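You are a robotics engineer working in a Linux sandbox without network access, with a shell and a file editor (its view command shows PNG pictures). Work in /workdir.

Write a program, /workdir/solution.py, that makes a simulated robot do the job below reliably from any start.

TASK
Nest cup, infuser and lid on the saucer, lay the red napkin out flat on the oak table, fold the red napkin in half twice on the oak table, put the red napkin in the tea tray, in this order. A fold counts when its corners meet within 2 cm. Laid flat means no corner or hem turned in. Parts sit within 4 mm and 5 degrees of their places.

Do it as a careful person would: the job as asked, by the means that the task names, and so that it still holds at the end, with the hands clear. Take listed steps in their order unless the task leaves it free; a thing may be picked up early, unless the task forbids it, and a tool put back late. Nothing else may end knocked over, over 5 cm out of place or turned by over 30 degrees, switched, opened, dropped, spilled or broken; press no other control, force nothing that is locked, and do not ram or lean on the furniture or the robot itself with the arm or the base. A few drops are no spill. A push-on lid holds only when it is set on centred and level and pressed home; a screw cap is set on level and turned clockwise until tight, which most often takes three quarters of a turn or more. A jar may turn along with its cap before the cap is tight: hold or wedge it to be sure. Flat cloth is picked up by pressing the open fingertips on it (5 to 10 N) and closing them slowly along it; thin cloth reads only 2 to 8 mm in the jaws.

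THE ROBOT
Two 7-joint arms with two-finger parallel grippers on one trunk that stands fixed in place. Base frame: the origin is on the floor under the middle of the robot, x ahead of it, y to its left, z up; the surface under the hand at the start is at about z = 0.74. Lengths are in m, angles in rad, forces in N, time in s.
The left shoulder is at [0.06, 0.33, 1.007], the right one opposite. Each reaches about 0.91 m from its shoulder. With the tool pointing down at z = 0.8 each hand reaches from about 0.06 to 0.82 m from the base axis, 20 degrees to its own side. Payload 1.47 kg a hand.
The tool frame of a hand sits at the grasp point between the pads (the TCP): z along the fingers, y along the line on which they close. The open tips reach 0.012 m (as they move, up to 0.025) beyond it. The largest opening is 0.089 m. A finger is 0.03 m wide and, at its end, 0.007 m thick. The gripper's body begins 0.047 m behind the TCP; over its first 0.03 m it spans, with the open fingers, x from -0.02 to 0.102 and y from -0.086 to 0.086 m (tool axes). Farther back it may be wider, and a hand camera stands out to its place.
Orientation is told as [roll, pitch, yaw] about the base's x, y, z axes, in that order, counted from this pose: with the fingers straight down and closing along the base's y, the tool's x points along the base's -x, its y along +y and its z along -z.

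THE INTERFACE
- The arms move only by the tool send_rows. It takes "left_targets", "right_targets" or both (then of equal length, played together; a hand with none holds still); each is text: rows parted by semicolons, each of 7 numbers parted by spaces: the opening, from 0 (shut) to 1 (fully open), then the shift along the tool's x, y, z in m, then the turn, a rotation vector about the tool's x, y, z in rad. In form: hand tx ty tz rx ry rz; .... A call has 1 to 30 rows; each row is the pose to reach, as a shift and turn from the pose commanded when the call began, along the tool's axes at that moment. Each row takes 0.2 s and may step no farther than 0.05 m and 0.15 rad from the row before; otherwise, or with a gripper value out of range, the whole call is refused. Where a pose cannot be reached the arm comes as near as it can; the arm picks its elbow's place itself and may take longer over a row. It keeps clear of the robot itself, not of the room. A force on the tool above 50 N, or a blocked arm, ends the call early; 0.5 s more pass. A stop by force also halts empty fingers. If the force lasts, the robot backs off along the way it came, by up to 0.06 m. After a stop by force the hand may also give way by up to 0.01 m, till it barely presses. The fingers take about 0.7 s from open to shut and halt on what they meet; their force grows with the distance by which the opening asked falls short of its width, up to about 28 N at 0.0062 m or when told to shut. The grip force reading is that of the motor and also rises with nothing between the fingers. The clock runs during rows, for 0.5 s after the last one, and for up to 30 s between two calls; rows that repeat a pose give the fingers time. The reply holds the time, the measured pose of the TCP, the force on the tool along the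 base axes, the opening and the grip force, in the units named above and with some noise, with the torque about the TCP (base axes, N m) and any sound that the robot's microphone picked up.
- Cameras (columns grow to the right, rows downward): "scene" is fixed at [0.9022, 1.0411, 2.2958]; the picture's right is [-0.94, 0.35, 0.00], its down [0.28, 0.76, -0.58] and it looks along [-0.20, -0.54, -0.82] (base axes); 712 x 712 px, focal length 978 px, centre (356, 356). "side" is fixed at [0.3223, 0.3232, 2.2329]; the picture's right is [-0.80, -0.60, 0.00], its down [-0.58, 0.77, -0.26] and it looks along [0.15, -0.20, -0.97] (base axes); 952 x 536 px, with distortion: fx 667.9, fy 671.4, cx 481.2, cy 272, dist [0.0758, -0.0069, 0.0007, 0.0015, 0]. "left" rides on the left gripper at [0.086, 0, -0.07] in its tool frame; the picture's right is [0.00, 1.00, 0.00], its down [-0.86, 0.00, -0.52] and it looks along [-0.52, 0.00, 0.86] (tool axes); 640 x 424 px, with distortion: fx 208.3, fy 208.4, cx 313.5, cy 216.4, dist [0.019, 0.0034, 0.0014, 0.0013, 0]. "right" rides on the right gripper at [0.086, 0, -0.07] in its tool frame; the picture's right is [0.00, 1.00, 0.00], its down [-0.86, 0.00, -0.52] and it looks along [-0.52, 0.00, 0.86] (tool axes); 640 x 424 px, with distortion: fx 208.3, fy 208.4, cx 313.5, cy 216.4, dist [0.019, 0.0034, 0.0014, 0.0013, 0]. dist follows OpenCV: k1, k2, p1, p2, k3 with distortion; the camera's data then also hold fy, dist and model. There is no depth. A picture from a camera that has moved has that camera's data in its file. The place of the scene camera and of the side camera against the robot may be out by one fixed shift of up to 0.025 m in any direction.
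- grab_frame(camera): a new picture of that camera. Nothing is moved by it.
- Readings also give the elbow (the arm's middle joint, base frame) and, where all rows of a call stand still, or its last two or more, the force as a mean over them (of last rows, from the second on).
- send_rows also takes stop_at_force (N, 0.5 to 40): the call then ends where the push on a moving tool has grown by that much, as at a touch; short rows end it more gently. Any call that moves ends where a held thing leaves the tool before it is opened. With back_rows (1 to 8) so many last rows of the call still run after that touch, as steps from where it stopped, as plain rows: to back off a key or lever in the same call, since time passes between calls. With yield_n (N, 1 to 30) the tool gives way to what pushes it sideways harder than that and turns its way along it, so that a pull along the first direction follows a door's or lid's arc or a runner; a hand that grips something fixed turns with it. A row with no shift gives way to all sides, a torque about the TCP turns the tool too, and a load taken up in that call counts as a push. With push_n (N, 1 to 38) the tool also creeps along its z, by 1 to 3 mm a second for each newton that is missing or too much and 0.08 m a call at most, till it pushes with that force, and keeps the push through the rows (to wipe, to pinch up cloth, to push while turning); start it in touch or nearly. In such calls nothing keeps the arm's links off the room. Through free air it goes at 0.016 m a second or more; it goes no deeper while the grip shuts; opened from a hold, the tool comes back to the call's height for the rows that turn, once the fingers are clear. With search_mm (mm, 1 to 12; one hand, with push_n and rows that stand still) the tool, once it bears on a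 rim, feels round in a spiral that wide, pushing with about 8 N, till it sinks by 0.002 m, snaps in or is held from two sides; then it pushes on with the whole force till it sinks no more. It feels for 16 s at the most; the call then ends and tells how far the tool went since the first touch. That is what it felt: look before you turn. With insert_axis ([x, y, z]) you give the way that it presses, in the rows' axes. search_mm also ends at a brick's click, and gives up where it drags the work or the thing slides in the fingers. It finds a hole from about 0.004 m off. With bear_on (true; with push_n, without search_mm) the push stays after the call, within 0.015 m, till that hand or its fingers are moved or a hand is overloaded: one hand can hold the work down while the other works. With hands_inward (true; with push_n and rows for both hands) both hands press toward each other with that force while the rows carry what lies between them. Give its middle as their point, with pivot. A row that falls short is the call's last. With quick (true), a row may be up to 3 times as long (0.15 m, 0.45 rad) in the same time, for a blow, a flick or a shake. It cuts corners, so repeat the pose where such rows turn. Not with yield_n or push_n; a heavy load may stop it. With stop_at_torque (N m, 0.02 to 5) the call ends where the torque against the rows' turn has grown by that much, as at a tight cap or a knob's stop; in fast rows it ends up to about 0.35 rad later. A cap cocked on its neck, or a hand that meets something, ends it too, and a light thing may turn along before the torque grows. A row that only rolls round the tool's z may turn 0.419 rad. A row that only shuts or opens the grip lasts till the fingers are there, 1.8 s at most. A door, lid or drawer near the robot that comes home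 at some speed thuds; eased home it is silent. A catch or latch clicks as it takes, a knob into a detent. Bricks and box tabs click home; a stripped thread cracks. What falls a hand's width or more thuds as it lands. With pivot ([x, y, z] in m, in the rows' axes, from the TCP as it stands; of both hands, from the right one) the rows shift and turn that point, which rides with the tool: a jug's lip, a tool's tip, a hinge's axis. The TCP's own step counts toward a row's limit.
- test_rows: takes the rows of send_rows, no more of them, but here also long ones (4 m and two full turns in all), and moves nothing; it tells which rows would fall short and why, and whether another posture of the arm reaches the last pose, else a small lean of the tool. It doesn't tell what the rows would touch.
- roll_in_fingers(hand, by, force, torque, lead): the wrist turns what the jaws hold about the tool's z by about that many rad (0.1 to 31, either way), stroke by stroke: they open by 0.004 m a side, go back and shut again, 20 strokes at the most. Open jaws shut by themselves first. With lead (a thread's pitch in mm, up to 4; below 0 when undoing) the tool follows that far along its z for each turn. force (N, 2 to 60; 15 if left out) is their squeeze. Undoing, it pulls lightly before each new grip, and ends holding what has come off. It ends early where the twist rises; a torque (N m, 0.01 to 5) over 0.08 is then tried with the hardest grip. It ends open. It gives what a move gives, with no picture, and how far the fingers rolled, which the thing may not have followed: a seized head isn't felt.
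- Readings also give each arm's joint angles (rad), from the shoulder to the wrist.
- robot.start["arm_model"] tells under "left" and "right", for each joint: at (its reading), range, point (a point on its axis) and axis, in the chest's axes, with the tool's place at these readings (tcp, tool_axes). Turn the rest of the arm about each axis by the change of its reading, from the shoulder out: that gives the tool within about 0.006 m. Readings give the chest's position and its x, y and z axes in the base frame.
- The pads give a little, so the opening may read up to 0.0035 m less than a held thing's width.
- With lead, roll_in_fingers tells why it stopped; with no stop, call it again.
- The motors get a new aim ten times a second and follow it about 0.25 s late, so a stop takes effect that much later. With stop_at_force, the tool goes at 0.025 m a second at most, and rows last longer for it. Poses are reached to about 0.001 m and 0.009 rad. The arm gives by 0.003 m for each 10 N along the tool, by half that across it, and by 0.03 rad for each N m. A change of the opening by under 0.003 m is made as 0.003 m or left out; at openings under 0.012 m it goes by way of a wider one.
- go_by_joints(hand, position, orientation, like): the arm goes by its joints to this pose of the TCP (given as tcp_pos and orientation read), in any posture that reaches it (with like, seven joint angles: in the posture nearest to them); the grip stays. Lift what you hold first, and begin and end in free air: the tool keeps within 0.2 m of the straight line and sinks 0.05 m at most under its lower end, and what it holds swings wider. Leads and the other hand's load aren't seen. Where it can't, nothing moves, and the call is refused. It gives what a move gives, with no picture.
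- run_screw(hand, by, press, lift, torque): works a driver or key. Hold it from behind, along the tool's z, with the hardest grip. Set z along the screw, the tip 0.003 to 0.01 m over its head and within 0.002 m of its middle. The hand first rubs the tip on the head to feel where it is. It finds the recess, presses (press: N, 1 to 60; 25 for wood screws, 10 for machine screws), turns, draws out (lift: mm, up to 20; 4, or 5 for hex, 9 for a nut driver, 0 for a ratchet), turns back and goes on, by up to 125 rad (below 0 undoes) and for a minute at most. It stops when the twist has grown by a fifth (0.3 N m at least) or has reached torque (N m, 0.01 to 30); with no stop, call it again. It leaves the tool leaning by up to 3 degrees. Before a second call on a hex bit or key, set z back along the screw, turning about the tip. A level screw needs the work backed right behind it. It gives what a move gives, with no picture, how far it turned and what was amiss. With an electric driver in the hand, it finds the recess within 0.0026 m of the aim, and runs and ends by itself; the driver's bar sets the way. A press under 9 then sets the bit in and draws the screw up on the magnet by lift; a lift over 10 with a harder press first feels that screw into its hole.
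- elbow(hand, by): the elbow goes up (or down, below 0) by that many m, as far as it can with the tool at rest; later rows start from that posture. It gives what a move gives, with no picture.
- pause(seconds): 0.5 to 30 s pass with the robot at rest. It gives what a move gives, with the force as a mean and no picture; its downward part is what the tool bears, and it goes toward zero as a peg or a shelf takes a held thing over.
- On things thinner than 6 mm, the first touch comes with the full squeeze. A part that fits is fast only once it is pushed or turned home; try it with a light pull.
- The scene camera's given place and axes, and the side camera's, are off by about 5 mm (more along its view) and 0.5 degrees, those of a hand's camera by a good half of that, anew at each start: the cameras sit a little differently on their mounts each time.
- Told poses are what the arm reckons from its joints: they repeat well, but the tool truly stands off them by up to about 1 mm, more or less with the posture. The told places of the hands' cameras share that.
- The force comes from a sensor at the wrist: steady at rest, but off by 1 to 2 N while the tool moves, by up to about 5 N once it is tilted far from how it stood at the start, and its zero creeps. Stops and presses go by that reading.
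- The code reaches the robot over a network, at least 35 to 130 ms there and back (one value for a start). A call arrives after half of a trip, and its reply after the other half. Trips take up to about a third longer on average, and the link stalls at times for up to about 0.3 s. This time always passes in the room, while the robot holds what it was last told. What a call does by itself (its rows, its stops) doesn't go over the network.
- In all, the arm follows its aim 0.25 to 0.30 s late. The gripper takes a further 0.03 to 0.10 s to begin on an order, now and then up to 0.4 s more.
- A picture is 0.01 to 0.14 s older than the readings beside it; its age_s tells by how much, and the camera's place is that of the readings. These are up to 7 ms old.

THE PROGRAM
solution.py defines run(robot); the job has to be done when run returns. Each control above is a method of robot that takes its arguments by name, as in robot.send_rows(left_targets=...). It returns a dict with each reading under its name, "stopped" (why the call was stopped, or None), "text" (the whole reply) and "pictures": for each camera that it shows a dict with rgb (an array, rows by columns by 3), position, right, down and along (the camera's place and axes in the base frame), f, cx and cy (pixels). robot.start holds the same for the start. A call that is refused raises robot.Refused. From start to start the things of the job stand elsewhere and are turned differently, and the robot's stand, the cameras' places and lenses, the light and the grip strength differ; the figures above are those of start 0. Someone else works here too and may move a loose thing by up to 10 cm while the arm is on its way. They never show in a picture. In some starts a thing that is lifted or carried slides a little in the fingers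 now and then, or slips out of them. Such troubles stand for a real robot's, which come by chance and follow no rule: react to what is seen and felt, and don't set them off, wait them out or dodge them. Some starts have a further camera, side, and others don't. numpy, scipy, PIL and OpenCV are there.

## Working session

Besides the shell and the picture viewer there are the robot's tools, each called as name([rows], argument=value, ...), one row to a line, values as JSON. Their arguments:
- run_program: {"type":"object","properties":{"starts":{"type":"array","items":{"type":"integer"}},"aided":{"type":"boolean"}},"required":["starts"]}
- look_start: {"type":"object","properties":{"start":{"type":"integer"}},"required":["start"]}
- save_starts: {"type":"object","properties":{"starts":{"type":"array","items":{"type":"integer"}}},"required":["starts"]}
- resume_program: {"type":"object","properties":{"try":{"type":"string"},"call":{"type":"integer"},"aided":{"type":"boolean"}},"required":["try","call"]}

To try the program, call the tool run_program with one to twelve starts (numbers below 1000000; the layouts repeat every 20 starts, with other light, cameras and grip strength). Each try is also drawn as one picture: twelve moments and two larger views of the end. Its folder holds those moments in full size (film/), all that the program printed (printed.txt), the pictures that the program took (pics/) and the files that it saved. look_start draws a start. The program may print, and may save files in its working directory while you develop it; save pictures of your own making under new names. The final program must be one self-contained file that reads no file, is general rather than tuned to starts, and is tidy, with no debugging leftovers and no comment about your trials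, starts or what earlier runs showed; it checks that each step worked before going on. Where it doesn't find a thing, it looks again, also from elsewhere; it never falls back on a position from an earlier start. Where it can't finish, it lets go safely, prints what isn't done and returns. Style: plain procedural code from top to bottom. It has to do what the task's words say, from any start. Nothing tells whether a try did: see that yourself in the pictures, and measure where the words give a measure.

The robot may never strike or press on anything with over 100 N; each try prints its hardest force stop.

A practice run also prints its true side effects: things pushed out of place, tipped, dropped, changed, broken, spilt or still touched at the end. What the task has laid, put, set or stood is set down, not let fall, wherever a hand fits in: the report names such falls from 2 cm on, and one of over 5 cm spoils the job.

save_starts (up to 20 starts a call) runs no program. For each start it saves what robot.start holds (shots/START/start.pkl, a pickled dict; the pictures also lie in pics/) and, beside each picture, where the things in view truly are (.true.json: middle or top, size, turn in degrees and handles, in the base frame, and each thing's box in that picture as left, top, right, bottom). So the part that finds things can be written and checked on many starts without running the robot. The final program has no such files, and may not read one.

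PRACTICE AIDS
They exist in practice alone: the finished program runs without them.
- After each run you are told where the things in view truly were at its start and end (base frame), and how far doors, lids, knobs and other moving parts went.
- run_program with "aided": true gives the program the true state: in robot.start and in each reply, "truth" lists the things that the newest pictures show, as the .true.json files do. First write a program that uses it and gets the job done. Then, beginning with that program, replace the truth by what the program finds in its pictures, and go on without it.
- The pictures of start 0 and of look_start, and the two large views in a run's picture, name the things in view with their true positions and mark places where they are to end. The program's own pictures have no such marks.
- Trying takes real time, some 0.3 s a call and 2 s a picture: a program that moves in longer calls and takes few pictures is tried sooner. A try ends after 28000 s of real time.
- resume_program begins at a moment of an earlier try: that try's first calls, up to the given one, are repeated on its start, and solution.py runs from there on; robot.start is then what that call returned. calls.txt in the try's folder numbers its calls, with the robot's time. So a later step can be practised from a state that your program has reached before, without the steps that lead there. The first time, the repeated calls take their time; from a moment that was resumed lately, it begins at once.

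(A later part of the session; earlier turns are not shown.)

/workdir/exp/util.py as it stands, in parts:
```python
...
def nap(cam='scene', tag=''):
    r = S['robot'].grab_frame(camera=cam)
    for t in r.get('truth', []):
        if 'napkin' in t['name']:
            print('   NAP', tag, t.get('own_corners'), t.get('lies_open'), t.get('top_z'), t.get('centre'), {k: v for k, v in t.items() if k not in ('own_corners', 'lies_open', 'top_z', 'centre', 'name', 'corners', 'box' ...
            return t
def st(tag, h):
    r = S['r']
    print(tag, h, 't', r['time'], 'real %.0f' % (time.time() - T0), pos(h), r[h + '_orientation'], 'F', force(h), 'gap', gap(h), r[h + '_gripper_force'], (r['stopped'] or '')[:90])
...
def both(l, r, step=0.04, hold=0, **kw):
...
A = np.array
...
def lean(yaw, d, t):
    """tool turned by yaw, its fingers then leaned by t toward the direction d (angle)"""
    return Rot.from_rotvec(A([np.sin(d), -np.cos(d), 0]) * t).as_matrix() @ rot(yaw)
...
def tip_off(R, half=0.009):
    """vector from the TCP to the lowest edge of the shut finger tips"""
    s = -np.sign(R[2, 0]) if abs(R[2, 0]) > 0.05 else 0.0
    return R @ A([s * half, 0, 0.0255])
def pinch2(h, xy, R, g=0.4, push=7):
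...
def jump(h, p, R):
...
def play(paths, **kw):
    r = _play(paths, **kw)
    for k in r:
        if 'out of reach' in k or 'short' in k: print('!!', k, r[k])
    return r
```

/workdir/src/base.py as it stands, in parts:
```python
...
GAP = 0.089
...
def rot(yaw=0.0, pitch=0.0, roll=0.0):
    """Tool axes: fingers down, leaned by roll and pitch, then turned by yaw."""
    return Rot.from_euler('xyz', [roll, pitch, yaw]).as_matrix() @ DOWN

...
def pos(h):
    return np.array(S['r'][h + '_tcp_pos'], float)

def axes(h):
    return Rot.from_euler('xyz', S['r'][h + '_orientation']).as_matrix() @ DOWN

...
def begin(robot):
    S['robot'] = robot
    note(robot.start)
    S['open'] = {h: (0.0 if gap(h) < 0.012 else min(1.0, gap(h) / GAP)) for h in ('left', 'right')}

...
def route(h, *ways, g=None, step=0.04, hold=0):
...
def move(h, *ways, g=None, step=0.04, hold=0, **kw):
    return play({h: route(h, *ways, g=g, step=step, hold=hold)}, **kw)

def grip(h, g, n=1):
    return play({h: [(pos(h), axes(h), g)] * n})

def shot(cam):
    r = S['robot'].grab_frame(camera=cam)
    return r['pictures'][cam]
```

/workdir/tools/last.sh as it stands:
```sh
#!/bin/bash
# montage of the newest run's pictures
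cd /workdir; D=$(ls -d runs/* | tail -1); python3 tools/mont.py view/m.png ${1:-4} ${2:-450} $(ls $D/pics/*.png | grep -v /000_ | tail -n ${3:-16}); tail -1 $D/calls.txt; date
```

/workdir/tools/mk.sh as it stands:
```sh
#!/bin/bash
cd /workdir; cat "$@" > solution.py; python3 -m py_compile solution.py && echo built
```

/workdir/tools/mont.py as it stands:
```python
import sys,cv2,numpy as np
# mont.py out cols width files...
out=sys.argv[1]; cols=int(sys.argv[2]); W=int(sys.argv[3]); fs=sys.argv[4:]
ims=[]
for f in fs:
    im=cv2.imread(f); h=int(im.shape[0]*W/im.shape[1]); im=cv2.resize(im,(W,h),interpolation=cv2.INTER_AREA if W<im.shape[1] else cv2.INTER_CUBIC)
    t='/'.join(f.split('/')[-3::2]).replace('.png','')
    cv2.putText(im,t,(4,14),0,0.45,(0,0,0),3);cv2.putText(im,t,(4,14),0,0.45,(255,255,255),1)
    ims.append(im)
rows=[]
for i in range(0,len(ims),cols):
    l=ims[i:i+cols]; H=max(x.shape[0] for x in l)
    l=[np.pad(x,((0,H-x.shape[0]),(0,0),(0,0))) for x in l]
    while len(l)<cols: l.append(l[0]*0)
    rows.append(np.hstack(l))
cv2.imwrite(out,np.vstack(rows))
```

View /workdir/start0/pics/000_scene.png

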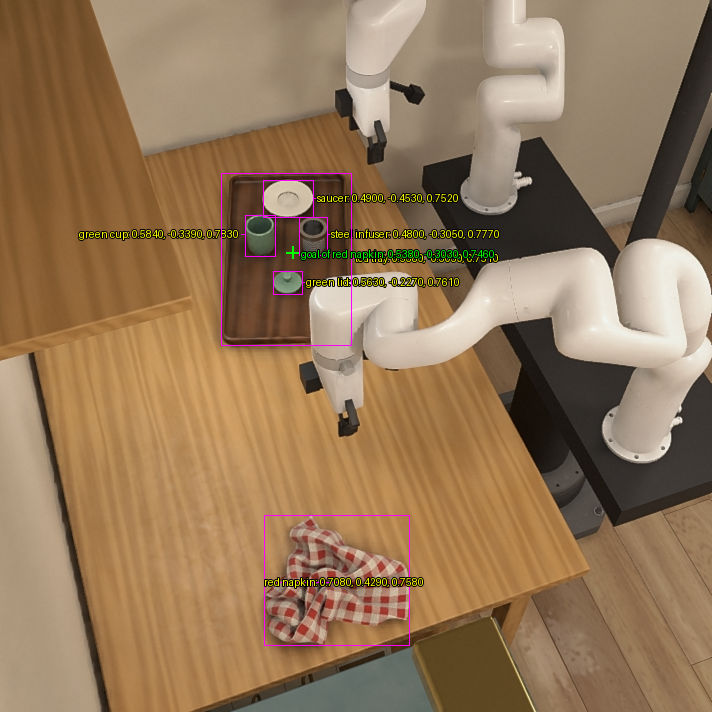

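```bash
cd /workdir; ls runs/013_start0 runs/013_start0/pics | head -80; tail -5 runs/013_start0/printed.txt
```

```text
runs/013_start0:
calls.txt
film
film.png
pics
printed.txt
solution.py

runs/013_start0/pics:
083_left.json
083_left.png
092_right.json
092_right.png
096_scene.json
096_scene.png
098_scene.json
098_scene.png
099_right.json
099_right.png
100_left.json
100_left.png
102_scene.json
102_scene.png
103_right.json
103_right.png
104_left.json
104_left.png
110_left.json
110_left.png
   NAP  [[0.695, 0.457, 0.758], [0.701, 0.139, 0.75], [0.391, 0.122, 0.741], [0.384, 0.438, 0.741]] 0.92 0.76 [0.539, 0.293, 0.742] {}
   NAP  [[0.697, 0.462, 0.752], [0.709, 0.137, 0.741], [0.393, 0.121, 0.741], [0.385, 0.437, 0.741]] 0.95 0.752 [0.541, 0.293, 0.741] {}
jump right took 3.3 [0.44, -0.155, -0.009, 2.115, 0.0, 1.178, 0.428] [0.066, -0.3279, 1.3051] [ 0.0001 -0.0006 -0.0003] None
jump left took 3.8 [-0.108, 0.148, 0.178, 1.71, -0.024, 1.285, 0.075] [0.1549, 0.331, 1.289] [ 0.0003 -0.0001  0.0003] None
   NAP  [[0.697, 0.462, 0.752], [0.71, 0.137, 0.741], [0.393, 0.121, 0.741], [0.385, 0.437, 0.741]] 0.95 0.752 [0.541, 0.293, 0.741] {}
```

View /workdir/runs/013_start0/pics/110_left.png

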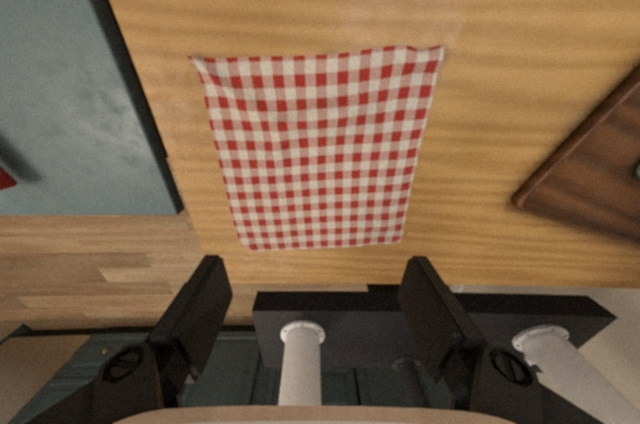

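```bash
cd /workdir; cat >> exp/util.py <<'EOF'
def ud(a): return A([np.cos(a), np.sin(a), 0.0])
def corners(t): return A(t['own_corners'])
def open_slow(hs, g=0.5):
    play({h: [(pos(h), axes(h), a) for a in np.linspace(0.1, g, 5)] for h in hs})
def look(x=0.58, y=0.30, z=1.02, tag=''):
    jump('left', A([x, y, z]), rot(np.pi)); grip('left', 1.0)
    return nap('left', tag)
EOF
cat > exp/f1.py <<'EOF'
def run(robot):
    begin(robot)
    C = A([[0.697,0.462,0.741],[0.71,0.137,0.741],[0.393,0.121,0.741],[0.385,0.437,0.741]])
    # fold near -> far? here far -> near
    xl = C[0] + 0.021 * ud(-2.356); xr = C[1] + 0.021 * ud(2.356)
    Rl = lean(3.93, 0.785, 0.0); Rr = lean(-0.785, 0.9, 0.3)
    jump('left', A([xl[0], xl[1], 0.86]), Rl)
    pinch2('left', xl, Rl)
    jump('right', A([xr[0]-0.02, xr[1]-0.02, 0.86]), Rr)
    pinch2('right', xr, Rr)
    L, Rt = [], []
    pl, pr = pos('left'), pos('right')
    tl = C[3] + A([0.015, -0.015, 0]); tr = C[2] + A([0.015, 0.015, 0])
    for s in np.linspace(0, 1, 9)[1:]:
        a = s * np.pi
        u = (1 - np.cos(a)) / 2; z = 0.11 * np.sin(a) + 0.006 * s
        L.append(pl + (A([tl[0], tl[1], pl[2]]) - pl) * u + [0, 0, z])
        e = tr - tip_off(Rr)
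        Rt.append(pr + (A([e[0], e[1], pr[2]]) - pr) * u + [0, 0, z])
    both(L[:4], Rt[:4], step=0.025); nap('scene', 'mid')
    both(L[4:], Rt[4:], step=0.025); nap('scene', 'end'); shot('left'); shot('right')
    st('end', 'left'); st('end', 'right')
    open_slow(('left', 'right'))
    both([pos('left') + [0, 0, 0.07]], [pos('right') + [0.0, 0, 0.07]])
    jump('right', A([0.45, -0.15, 1.0]), rot(np.pi))
    look(0.50, 0.28, 0.95)
EOF
tools/mk.sh src/base.py exp/util.py exp/f1.py
```

```text
built
```

resume_program(try="013_start0", call=85, aided=true)

```text
start 0: the program ran to its end; ended at 176 s after 22 calls; force stops 0; side effects: none; picture: runs/014_start0/film.png
truly, at the start (base frame, m): green cup middle [0.584, -0.339, 0.783], turned -108.0 degrees; steel infuser middle [0.48, -0.305, 0.777], turned -108.0 degrees; green lid middle [0.563, -0.227, 0.761], turned -108.0 degrees; red napkin middle [0.708, 0.429, 0.758], its own corners [[0.748, 0.464, 0.741], [0.803, 0.397, 0.744], [0.682, 0.284, 0.741], [0.596, 0.501, 0.741]], 32% lying open; oak table top [0.674, -0.085, 0.74], turned 90.0 degrees; tea tray top [0.538, -0.303, 0.746], turned 72.0 degrees; tea tray middle [0.538, -0.303, 0.751], turned 72.0 degrees; saucer middle [0.49, -0.453, 0.752], turned -108.0 degrees
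truly, at the end (base frame, m): green cup middle [0.584, -0.339, 0.783], turned -108.0 degrees; steel infuser middle [0.48, -0.305, 0.777], turned -108.0 degrees; green lid middle [0.563, -0.227, 0.761], turned -108.0 degrees; red napkin middle [0.476, 0.303, 0.744], its own corners [[0.386, 0.451, 0.76], [0.646, 0.281, 0.741], [0.399, 0.125, 0.741], [0.395, 0.442, 0.741]], 56% lying open; oak table top [0.674, -0.085, 0.74], turned 90.0 degrees; tea tray top [0.538, -0.303, 0.746], turned 72.0 degrees; tea tray middle [0.538, -0.303, 0.751], turned 72.0 degrees; saucer middle [0.49, -0.453, 0.752], turned -108.0 degrees
jump left took 1.5 [-0.168, 0.661, -0.028, 1.415, 0.023, 1.068, 0.586] [0.278, 0.3679, 1.206] [0.0006 0.0004 0.0005] None
touch (exp z 0.7655) left t 134.9 real 103 [0.6823 0.4473 0.7658] [0.0, 0.005, -2.355] F [ 0.1 -0.1  0.6] gap 0.0361 0.0 stopped in row 5 (left hand): the force on the tool changed by as much as was asked; the c
pinched left t 139.9 real 114 [0.6847 0.4475 0.7658] [0.003, 0.011, -2.353] F [-0.3  0.   7.1] gap 0.0021 28.3 
jump right took 3.3 [0.572, 1.023, 0.106, 0.892, -0.007, 0.939, -1.74] [0.2899, -0.175, 1.115] [0.0002 0.0001 0.0002] None
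touch (exp z 0.7644) right t 146.8 real 131 [0.6907 0.1456 0.7712] [0.298, 0.032, -0.78] F [0.6 0.5 2.7] gap 0.0357 0.1 stopped in row 3 (right hand): the force on the tool changed by as much as was asked; the 
!! right hand out of reach, approached as far as the arm can row 8 (row 8: the arm is stretched; short by 0.0 m and 0.0 rad)
pinched right t 159.2 real 159 [0.6919 0.1472 0.7679] [0.302, 0.028, -0.78] F [-0.7 -0.2  5.7] gap 0.0145 0.0 
   NAP mid [[0.557, 0.45, 0.867], [0.696, 0.235, 0.741], [0.398, 0.124, 0.741], [0.396, 0.441, 0.741]] 0.68 0.867 [0.515, 0.303, 0.759] {}
   NAP end [[0.415, 0.437, 0.761], [0.646, 0.281, 0.741], [0.399, 0.125, 0.741], [0.395, 0.441, 0.741]] 0.55 0.765 [0.476, 0.303, 0.744] {}
end left t 164.8 real 180 [0.4004 0.4219 0.7732] [0.003, 0.011, -2.355] F [ 0.2 -0.1  0. ] gap 0.0021 27.4 
end right t 164.8 real 180 [0.403  0.13   0.7741] [0.295, 0.03, -0.78] F [0.  0.7 0.7] gap 0.0 21.0 
jump right took 2.9 [0.421, -0.157, 0.01, 2.117, 0.002, 1.18, 0.429] [0.0651, -0.3271, 1.305] [-0.0004 -0.0001 -0.0002] None
jump left took 2.2 [0.044, -0.075, 0.066, 2.175, 0.007, 1.038, 0.105] [0.0899, 0.325, 1.3031] [-0.0006  0.001   0.0002] None
   NAP  [[0.386, 0.451, 0.76], [0.646, 0.281, 0.741], [0.399, 0.125, 0.741], [0.395, 0.442, 0.741]] 0.56 0.764 [0.476, 0.303, 0.744] {}
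```

```bash
cd /workdir; tools/last.sh 3 600 6
```

```text
107 176.4 s grab_frame
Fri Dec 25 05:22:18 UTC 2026
```

View /workdir/view/m.png

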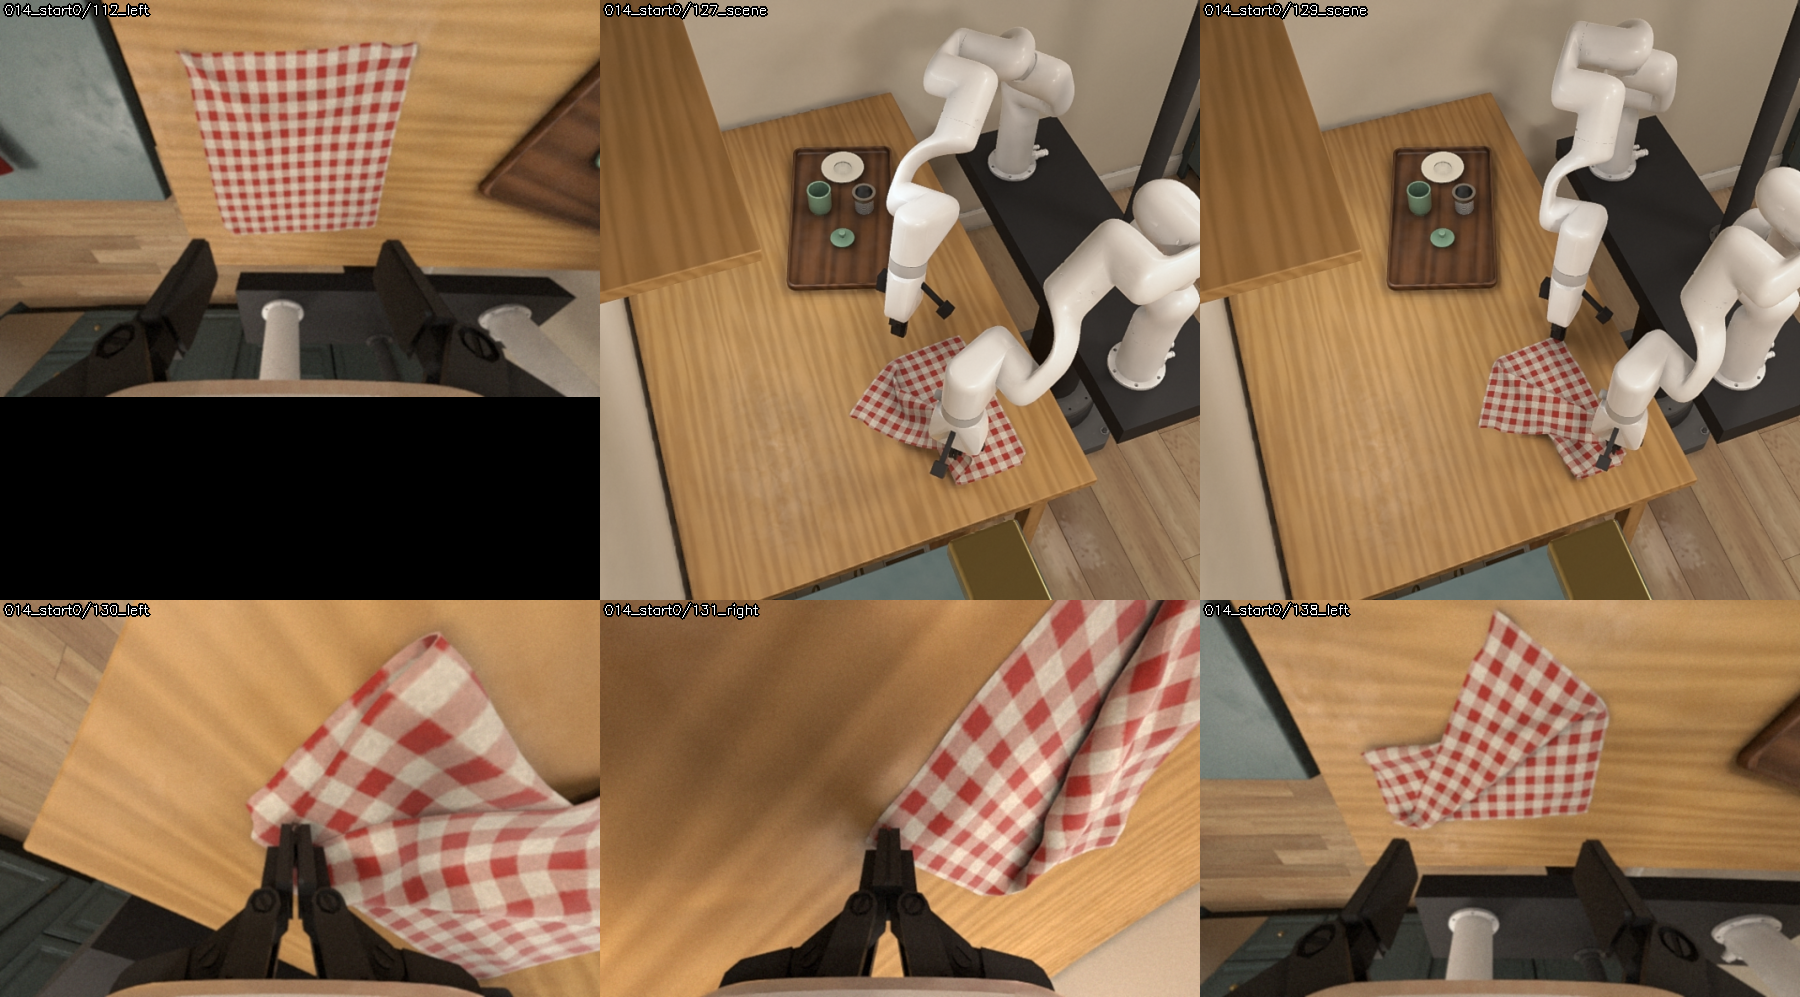

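```bash
cd /workdir; cat >> exp/util.py <<'EOF'
def pinchN(spec, g=0.4, push=7, n=9):
    """spec: {h: (xy, R, slide)}; slide = shift of the tool while it shuts"""
    P = {h: A([v[0][0], v[0][1], 0.74]) - tip_off(v[1]) for h, v in spec.items()}
    play({h: route(h, (P[h] + [0, 0, 0.04], spec[h][1]), P[h] + [0, 0, 0.010], g=g) for h in spec})
    for h in spec:
        move(h, P[h] - [0, 0, 0.012], step=0.004, stop_at_force=3)
        st('touch (exp z %.4f)' % P[h][2], h)
    for h in spec:
        p, R = pos(h), axes(h); sl = A(spec[h][2], float)
        play({h: [(p, R, g)] * 3 + [(p + sl * (1 - a / g), R, a) for a in np.linspace(g, 0, n + 1)[1:]] + [(p + sl, R, 0)] * 1}, push_n=push)
        st('pinched', h)
EOF
cat > exp/f2.py <<'EOF'
def run(robot):
    begin(robot)
    C = A([[0.697,0.462,0.741],[0.71,0.137,0.741],[0.393,0.121,0.741],[0.385,0.437,0.741]])
    xl = C[3] + 0.021 * ud(-0.785); xr = C[2] + 0.021 * ud(0.785)
    Rl = rot(2.356); Rr = rot(-2.356)
    jump('left', A([xl[0], xl[1], 0.86]), Rl)
    jump('right', A([xr[0], xr[1], 0.86]), Rr)
    pinchN({'left': (xl, Rl, [0, 0, 0]), 'right': (xr, Rr, [0, 0, 0])})
    nap()
    both([pos('left') + [0, 0, 0.008], pos('left') + [-0.08, 0, 0.004]], [pos('right') + [0, 0, 0.008], pos('right') + [-0.088, 0, 0.004]], step=0.015)
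    nap()
    open_slow(('left', 'right'))
    both([pos('left') + [0, 0, 0.07]], [pos('right') + [0.0, 0, 0.07]])
    jump('right', A([0.40, -0.12, 0.95]), rot(np.pi))
    look(0.50, 0.28, 0.98)
EOF
tools/mk.sh src/base.py exp/util.py exp/f2.py
```

```text
built
```

resume_program(try="013_start0", call=85, aided=true)

```text
start 0: the program ran to its end; ended at 163 s after 16 calls; force stops 0; side effects: none; picture: runs/015_start0/film.png
truly, at the start (base frame, m): green cup middle [0.584, -0.339, 0.783], turned -108.0 degrees; steel infuser middle [0.48, -0.305, 0.777], turned -108.0 degrees; green lid middle [0.563, -0.227, 0.761], turned -108.0 degrees; red napkin middle [0.708, 0.429, 0.758], its own corners [[0.748, 0.464, 0.741], [0.803, 0.397, 0.744], [0.682, 0.284, 0.741], [0.596, 0.501, 0.741]], 32% lying open; oak table top [0.674, -0.085, 0.74], turned 90.0 degrees; tea tray top [0.538, -0.303, 0.746], turned 72.0 degrees; tea tray middle [0.538, -0.303, 0.751], turned 72.0 degrees; saucer middle [0.49, -0.453, 0.752], turned -108.0 degrees
truly, at the end (base frame, m): green cup middle [0.584, -0.339, 0.783], turned -108.0 degrees; steel infuser middle [0.48, -0.305, 0.777], turned -108.0 degrees; green lid middle [0.563, -0.227, 0.761], turned -108.0 degrees; red napkin middle [0.454, 0.301, 0.742], its own corners [[0.604, 0.475, 0.747], [0.625, 0.142, 0.741], [0.294, 0.139, 0.741], [0.293, 0.455, 0.741]], 95% lying open; oak table top [0.674, -0.085, 0.74], turned 90.0 degrees; tea tray top [0.538, -0.303, 0.746], turned 72.0 degrees; tea tray middle [0.538, -0.303, 0.751], turned 72.0 degrees; saucer middle [0.49, -0.453, 0.752], turned -108.0 degrees
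jump left took 2.1 [-0.15, -0.23, -0.12, 2.618, -0.031, 0.749, -1.026] [0.043, 0.334, 1.304] [-0.0005  0.0003  0.0003] None
jump right took 1.6 [1.115, 0.489, -0.22, 1.712, 0.127, 0.955, 0.061] [0.1511, -0.171, 1.2411] [-0.0002 -0.0001 -0.0007] None
touch (exp z 0.7655) left t 135.8 real 6 [0.4008 0.4219 0.7661] [0.0, -0.009, 2.351] F [-0.4  0.1  0.7] gap 0.0361 0.4 stopped in row 5 (left hand): the force on the tool changed by as much as was asked; the c
touch (exp z 0.7655) right t 137.4 real 9 [0.4085 0.1365 0.7658] [0.0, 0.0, -2.356] F [-0.1 -0.1  0.9] gap 0.0361 0.1 stopped in row 5 (right hand): the force on the tool changed by as much as was asked; the 
pinched left t 142.5 real 21 [0.4022 0.4224 0.766 ] [-0.007, -0.005, 2.349] F [ 0.3 -0.1  5.8] gap 0.0016 28.0 
pinched right t 150.7 real 39 [0.4079 0.1398 0.7659] [-0.007, 0.01, -2.353] F [-0.5  2.7  7.1] gap 0.0021 14.8 
   NAP  [[0.684, 0.478, 0.746], [0.708, 0.144, 0.741], [0.397, 0.129, 0.74], [0.372, 0.441, 0.743]] 0.89 0.76 [0.536, 0.301, 0.742] {}
   NAP  [[0.602, 0.476, 0.746], [0.625, 0.142, 0.741], [0.31, 0.127, 0.74], [0.29, 0.44, 0.745]] 0.9 0.76 [0.453, 0.299, 0.742] {}
jump right took 2.4 [0.522, -0.213, 0.031, 2.318, 0.007, 1.037, 0.548] [0.0501, -0.3339, 1.304] [-0.0003  0.0004  0.0001] None
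jump left took 2.3 [0.084, -0.094, 0.03, 2.108, 0.0, 1.131, 0.112] [0.085, 0.3259, 1.3039] [ 0.0001 -0.0003 -0.0007] None
   NAP  [[0.604, 0.475, 0.747], [0.625, 0.142, 0.741], [0.294, 0.139, 0.741], [0.293, 0.455, 0.741]] 0.95 0.755 [0.454, 0.301, 0.742] {}
```

```bash
cd /workdir; tools/last.sh 3 600 3
```

```text
101 163.2 s grab_frame
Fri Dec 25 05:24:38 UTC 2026
```

View /workdir/view/m.png

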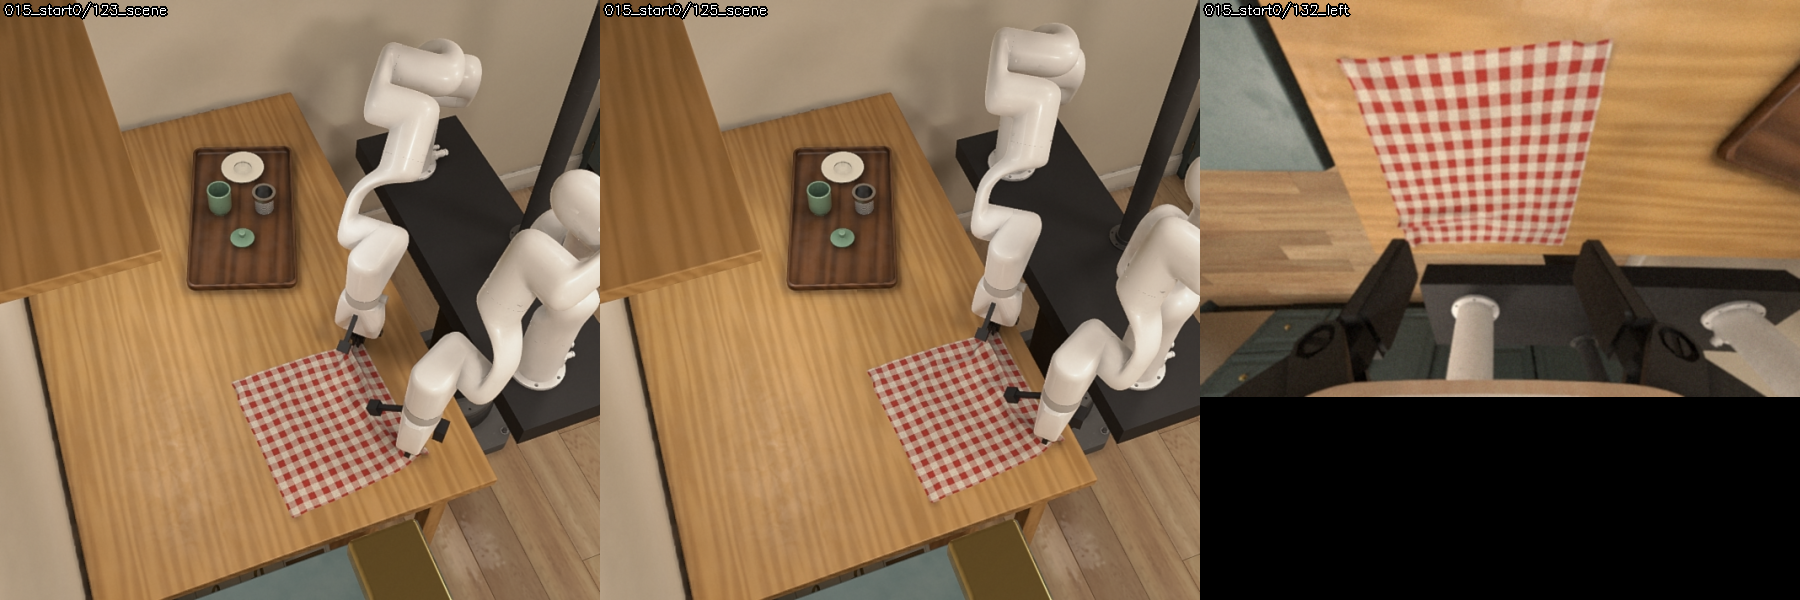

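```bash
cd /workdir; cat >> exp/util.py <<'EOF'
def slerp(R0, R1, s): return R0 @ Rot.from_rotvec(Rot.from_matrix(R0.T @ R1).as_rotvec() * s).as_matrix()
def arc(h, tip1, R1, height, n=24, zend=0.006):
    """rows that carry the finger tips over an arc to tip1 (xy)"""
    R0 = axes(h); t0 = pos(h) + R0[:, 2] * 0.0255
    t1 = A([tip1[0], tip1[1], 0.74 + zend + 0.009 * abs(R1[2, 0]) + 0.007 * abs(R1[2, 1])])
    out = []
    for s in np.linspace(0, 1, n + 1)[1:]:
        a = s * np.pi; u = (1 - np.cos(a)) / 2
        R = slerp(R0, R1, s)
        out.append((t0 + (t1 - t0) * u + [0, 0, height * np.sin(a)] - R[:, 2] * 0.0255, R, 0.0))
    return out
EOF
cat > exp/f3.py <<'EOF'
def run(robot):
    begin(robot)
    C = corners(nap('left'))
    # V2: closing along y, one-sided
    xl = C[3] + [0.016, -0.025, 0]; xr = C[2] + [0.016, 0.025, 0]
    Rl = rot(np.pi); Rr = rot(np.pi)
    jump('left', A([xl[0], xl[1], 0.84]), Rl)
    jump('right', A([xr[0], xr[1], 0.84]), Rr)
    pinchN({'left': (xl, Rl, [0, -0.016, 0]), 'right': (xr, Rr, [0, 0.016, 0])})
    C = corners(nap('left')); shot('right')
    R1 = lean(np.pi, 0, 0.7)
    pl, pr = pos('left'), pos('right')
    w = np.linalg.norm(pl - pr)
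    m = (C[0] + C[1]) / 2; e = (C[0] - C[1]) / np.linalg.norm(C[0] - C[1])
    play({'left': arc('left', m + e * w / 2 - [0.01, 0, 0], R1, 0.11), 'right': arc('right', m - e * w / 2 - [0.01, 0, 0], R1, 0.11)})
    st('end', 'left'); st('end', 'right'); nap('left'); shot('right')
    open_slow(('left', 'right')); nap('left'); shot('right')
    both([pos('left') + [0, 0, 0.07]], [pos('right') + [0.0, 0, 0.07]])
    jump('right', A([0.40, -0.12, 0.95]), rot(np.pi))
    look(0.55, 0.30, 0.93)
EOF
tools/mk.sh src/base.py exp/util.py exp/f3.py
```

```text
built
```

resume_program(try="015_start0", call=101, aided=true)

```text
start 0: the program ran to its end; ended at 195 s after 21 calls; force stops 0; side effects: none; picture: runs/016_start0/film.png
truly, at the start (base frame, m): green cup middle [0.584, -0.339, 0.783], turned -108.0 degrees; steel infuser middle [0.48, -0.305, 0.777], turned -108.0 degrees; green lid middle [0.563, -0.227, 0.761], turned -108.0 degrees; red napkin middle [0.708, 0.429, 0.758], its own corners [[0.748, 0.464, 0.741], [0.803, 0.397, 0.744], [0.682, 0.284, 0.741], [0.596, 0.501, 0.741]], 32% lying open; oak table top [0.674, -0.085, 0.74], turned 90.0 degrees; tea tray top [0.538, -0.303, 0.746], turned 72.0 degrees; tea tray middle [0.538, -0.303, 0.751], turned 72.0 degrees; saucer middle [0.49, -0.453, 0.752], turned -108.0 degrees
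truly, at the end (base frame, m): green cup middle [0.584, -0.339, 0.783], turned -108.0 degrees; steel infuser middle [0.48, -0.305, 0.777], turned -108.0 degrees; green lid middle [0.563, -0.227, 0.761], turned -108.0 degrees; red napkin middle [0.575, 0.301, 0.743], its own corners [[0.611, 0.468, 0.742], [0.612, 0.132, 0.741], [0.578, 0.161, 0.742], [0.598, 0.407, 0.742]], 45% lying open; oak table top [0.674, -0.085, 0.74], turned 90.0 degrees; tea tray top [0.538, -0.303, 0.746], turned 72.0 degrees; tea tray middle [0.538, -0.303, 0.751], turned 72.0 degrees; saucer middle [0.49, -0.453, 0.752], turned -108.0 degrees
   NAP  [[0.604, 0.475, 0.747], [0.625, 0.142, 0.741], [0.294, 0.139, 0.741], [0.293, 0.455, 0.741]] 0.95 0.755 [0.454, 0.301, 0.742] {}
jump left took 2.2 [-0.988, -0.611, 0.688, 2.887, 0.522, 0.822, -0.766] [0.013, 0.1989, 1.27] [-0.0002 -0.0001 -0.0001] None
jump right took 2.4 [0.841, 0.438, 0.29, 1.864, -0.162, 0.86, 1.215] [0.1621, -0.193, 1.2511] [-0.0001 -0.0002 -0.0001] None
touch (exp z 0.7655) left t 170.7 real 64 [0.3095 0.4302 0.7658] [0.002, 0.0, -3.142] F [0.1 0.1 1.4] gap 0.0361 0.4 stopped in row 5 (left hand): the force on the tool changed by as much as was asked; the c
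touch (exp z 0.7655) right t 172.3 real 68 [0.3107 0.1644 0.7661] [0.005, 0.0, -3.136] F [ 0.  -0.2  1.4] gap 0.0361 0.2 stopped in row 5 (right hand): the force on the tool changed by as much as was asked; the 
pinched left t 175.5 real 75 [0.3116 0.4151 0.7661] [-0.005, 0.006, 3.142] F [0.  2.  6.6] gap 0.0021 25.8 
pinched right t 178.7 real 84 [0.3111 0.1811 0.7659] [-0.002, 0.003, -3.134] F [-0.4 -1.9  9.1] gap 0.0021 21.4 
   NAP  [[0.607, 0.469, 0.747], [0.609, 0.135, 0.741], [0.289, 0.18, 0.74], [0.295, 0.428, 0.74]] 0.88 0.762 [0.449, 0.3, 0.743] {}
end left t 184.4 real 103 [0.5801 0.4184 0.7699] [0.002, 0.703, -3.14] F [0.3 0.  2.9] gap 0.0021 25.7 
end right t 184.4 real 103 [0.5829 0.1843 0.7702] [0.005, 0.701, 3.142] F [-0.3 -1.   5.1] gap 0.0016 20.7 
   NAP  [[0.608, 0.469, 0.741], [0.612, 0.134, 0.741], [0.58, 0.184, 0.741], [0.598, 0.407, 0.742]] 0.41 0.779 [0.572, 0.301, 0.745] {}
   NAP  [[0.611, 0.468, 0.742], [0.612, 0.132, 0.741], [0.579, 0.161, 0.742], [0.598, 0.407, 0.742]] 0.45 0.769 [0.575, 0.301, 0.743] {}
jump right took 2.1 [0.525, -0.213, 0.028, 2.318, 0.002, 1.037, 0.552] [0.0501, -0.3341, 1.3041] [ 0.0002 -0.0002  0.0003] None
jump left took 2.4 [0.049, 0.106, 0.012, 2.021, -0.002, 1.012, 0.061] [0.1429, 0.3252, 1.2931] [ 0.0004 -0.0002  0.0004] None
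   NAP  [[0.611, 0.468, 0.742], [0.612, 0.132, 0.741], [0.578, 0.161, 0.742], [0.598, 0.407, 0.742]] 0.45 0.769 [0.575, 0.301, 0.743] {}
```

```bash
cd /workdir; tools/last.sh 4 480 7
```

```text
122 194.7 s grab_frame
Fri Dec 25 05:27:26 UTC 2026
```

View /workdir/view/m.png

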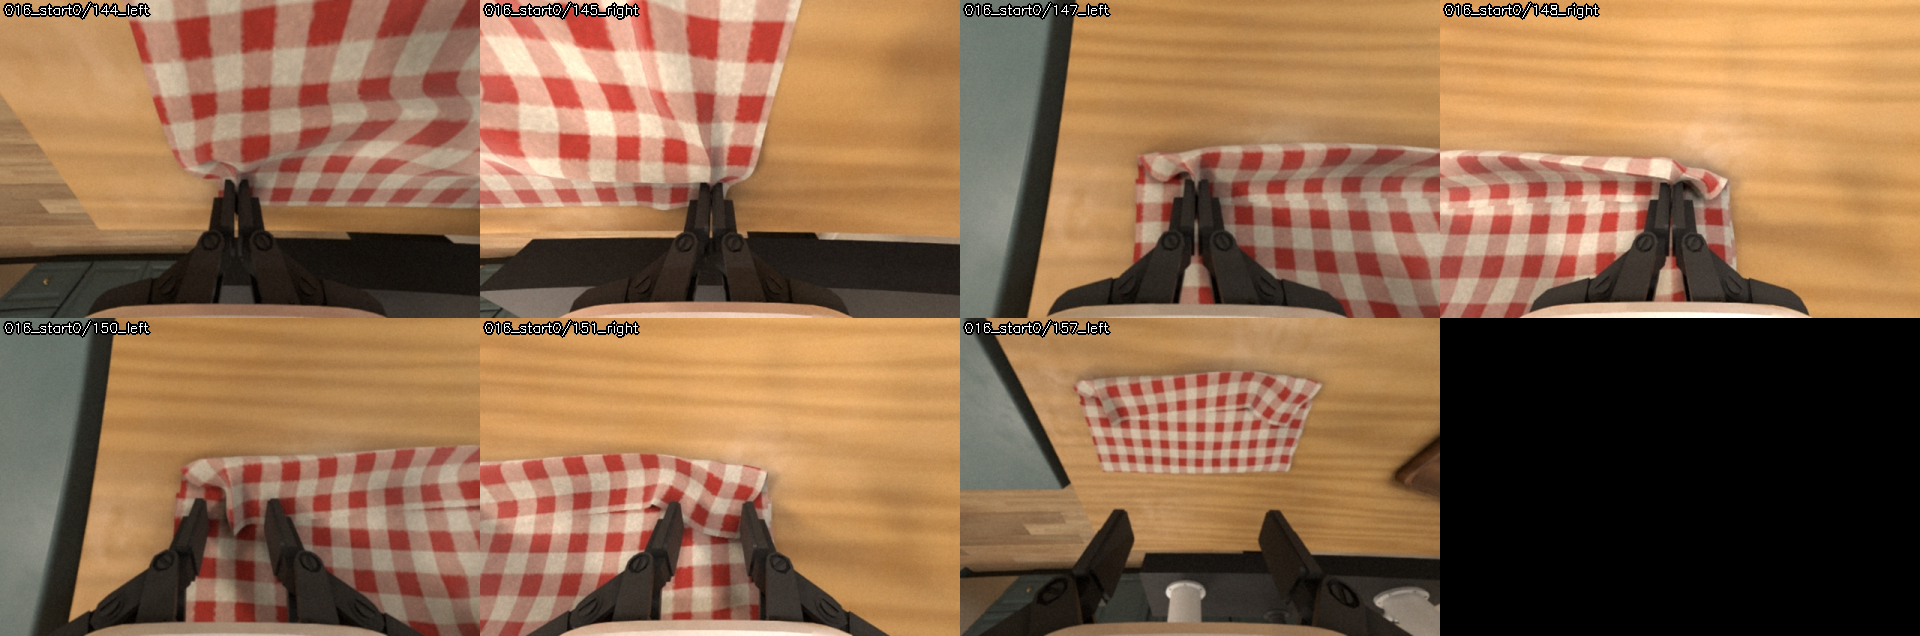

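```bash
cd /workdir; cat > exp/f4.py <<'EOF'
def run(robot):
    begin(robot)
    C = corners(nap('left'))
    # V3: closing along x, one-sided
    g = 0.4; inner = 0.026
    xl = C[3] + [inner - g * GAP / 2, -0.018, 0]; xr = C[2] + [inner - g * GAP / 2, 0.018, 0]
    Rl = rot(-np.pi / 2); Rr = rot(-np.pi / 2)
    jump('left', A([xl[0], xl[1], 0.84]), Rl)
    jump('right', A([xr[0], xr[1], 0.84]), Rr)
    pinchN({'left': (xl, Rl, [0.016, 0, 0]), 'right': (xr, Rr, [0.016, 0, 0])}, g=g)
    C = corners(nap('left')); shot('right')
    pl, pr = pos('left'), pos('right')
    w = np.linalg.norm(pl - pr)
    m = (C[0] + C[1]) / 2; e = (C[0] - C[1]) / np.linalg.norm(C[0] - C[1])
    R1 = lean(-np.pi / 2, np.pi / 2, 0.25)
    a, b = arc('left', m + e * w / 2 - [0.018, 0, 0], Rl, 0.14), arc('right', m - e * w / 2 - [0.018, 0, 0], R1, 0.14)
    play({'left': a[:12], 'right': b[:12]}); nap('left'); shot('right')
    play({'left': a[12:], 'right': b[12:]})
    st('end', 'left'); st('end', 'right'); nap('left'); shot('right')
    open_slow(('left', 'right'), 0.7); nap('left'); shot('right')
    both([pos('left') + [0, 0, 0.07]], [pos('right') + [0.0, 0, 0.07]])
    jump('right', A([0.40, -0.12, 0.95]), rot(np.pi))
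    look(0.55, 0.30, 0.93)
EOF
tools/mk.sh src/base.py exp/util.py exp/f4.py
```

```text
built
```

resume_program(try="015_start0", call=101, aided=true)

```text
start 0: the program ran to its end; ended at 200 s after 24 calls; force stops 0; side effects: none; picture: runs/017_start0/film.png
truly, at the start (base frame, m): green cup middle [0.584, -0.339, 0.783], turned -108.0 degrees; steel infuser middle [0.48, -0.305, 0.777], turned -108.0 degrees; green lid middle [0.563, -0.227, 0.761], turned -108.0 degrees; red napkin middle [0.708, 0.429, 0.758], its own corners [[0.748, 0.464, 0.741], [0.803, 0.397, 0.744], [0.682, 0.284, 0.741], [0.596, 0.501, 0.741]], 32% lying open; oak table top [0.674, -0.085, 0.74], turned 90.0 degrees; tea tray top [0.538, -0.303, 0.746], turned 72.0 degrees; tea tray middle [0.538, -0.303, 0.751], turned 72.0 degrees; saucer middle [0.49, -0.453, 0.752], turned -108.0 degrees
truly, at the end (base frame, m): green cup middle [0.584, -0.339, 0.783], turned -108.0 degrees; steel infuser middle [0.48, -0.305, 0.777], turned -108.0 degrees; green lid middle [0.563, -0.227, 0.761], turned -108.0 degrees; red napkin middle [0.555, 0.31, 0.743], its own corners [[0.614, 0.474, 0.744], [0.627, 0.143, 0.741], [0.584, 0.172, 0.742], [0.586, 0.448, 0.744]], 45% lying open; oak table top [0.674, -0.085, 0.74], turned 90.0 degrees; tea tray top [0.538, -0.303, 0.746], turned 72.0 degrees; tea tray middle [0.538, -0.303, 0.751], turned 72.0 degrees; saucer middle [0.49, -0.453, 0.752], turned -108.0 degrees
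   NAP  [[0.604, 0.475, 0.747], [0.625, 0.142, 0.741], [0.294, 0.139, 0.741], [0.293, 0.455, 0.741]] 0.95 0.755 [0.454, 0.301, 0.742] {}
jump left took 2.7 [-1.309, -0.841, 0.993, 2.866, 0.829, 1.011, 0.534] [0.051, 0.126, 1.224] [-0.0004 -0.0004 -0.0002] None
jump right took 2.7 [0.789, 0.417, 0.351, 1.906, -0.188, 0.853, -0.333] [0.1621, -0.201, 1.2551] [ 0.0002 -0.0009 -0.0002] None
touch (exp z 0.7655) left t 173.1 real 9 [0.3013 0.4371 0.7655] [0.003, 0.0, -1.573] F [-0.5 -0.2  4.3] gap 0.0361 0.0 stopped in row 5 (left hand): the force on the tool changed by as much as was asked; the c
touch (exp z 0.7655) right t 174.8 real 12 [0.3023 0.1584 0.7658] [0.002, 0.002, -1.571] F [-0.4  0.   0.8] gap 0.0361 0.1 stopped in row 5 (right hand): the force on the tool changed by as much as was asked; the 
pinched left t 178.0 real 19 [0.3179 0.4374 0.7657] [0.007, 0.002, -1.576] F [-2.5  0.5  8.5] gap 0.0021 12.3 
pinched right t 181.2 real 27 [0.318  0.1592 0.7657] [0.002, 0.007, -1.571] F [-1.8 -0.1  7.8] gap 0.0016 4.5 
   NAP  [[0.608, 0.474, 0.747], [0.622, 0.14, 0.741], [0.314, 0.14, 0.74], [0.318, 0.439, 0.741]] 0.91 0.754 [0.454, 0.302, 0.742] {}
   NAP  [[0.609, 0.474, 0.747], [0.621, 0.141, 0.741], [0.445, 0.15, 0.865], [0.455, 0.443, 0.88]] 0.54 0.89 [0.497, 0.305, 0.781] {}
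end left t 188.0 real 47 [0.5915 0.446  0.7718] [0.0, 0.0, -1.569] F [-0.1 -0.1  0. ] gap 0.0021 11.8 
end right t 188.0 real 47 [0.6022 0.1617 0.7722] [-0.002, 0.253, -1.571] F [0.4 0.8 0.8] gap 0.0012 4.1 
   NAP  [[0.61, 0.477, 0.74], [0.622, 0.139, 0.741], [0.574, 0.177, 0.742], [0.591, 0.447, 0.746]] 0.46 0.763 [0.553, 0.309, 0.742] {}
   NAP  [[0.614, 0.474, 0.744], [0.627, 0.143, 0.741], [0.584, 0.172, 0.742], [0.586, 0.448, 0.744]] 0.45 0.766 [0.555, 0.31, 0.743] {}
jump right took 2.4 [0.515, -0.216, 0.038, 2.321, 0.009, 1.031, 0.545] [0.049, -0.3341, 1.304] [0.0001 0.0001 0.0001] None
jump left took 3.7 [0.054, 0.105, 0.005, 2.026, 0.005, 1.007, 0.056] [0.143, 0.3251, 1.2928] [-0.0003 -0.0002 -0.0002] None
   NAP  [[0.614, 0.474, 0.744], [0.627, 0.143, 0.741], [0.584, 0.172, 0.742], [0.586, 0.448, 0.744]] 0.45 0.766 [0.555, 0.31, 0.743] {}
```

```bash
cd /workdir; tools/last.sh 4 480 9
```

```text
125 199.9 s grab_frame
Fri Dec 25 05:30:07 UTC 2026
```

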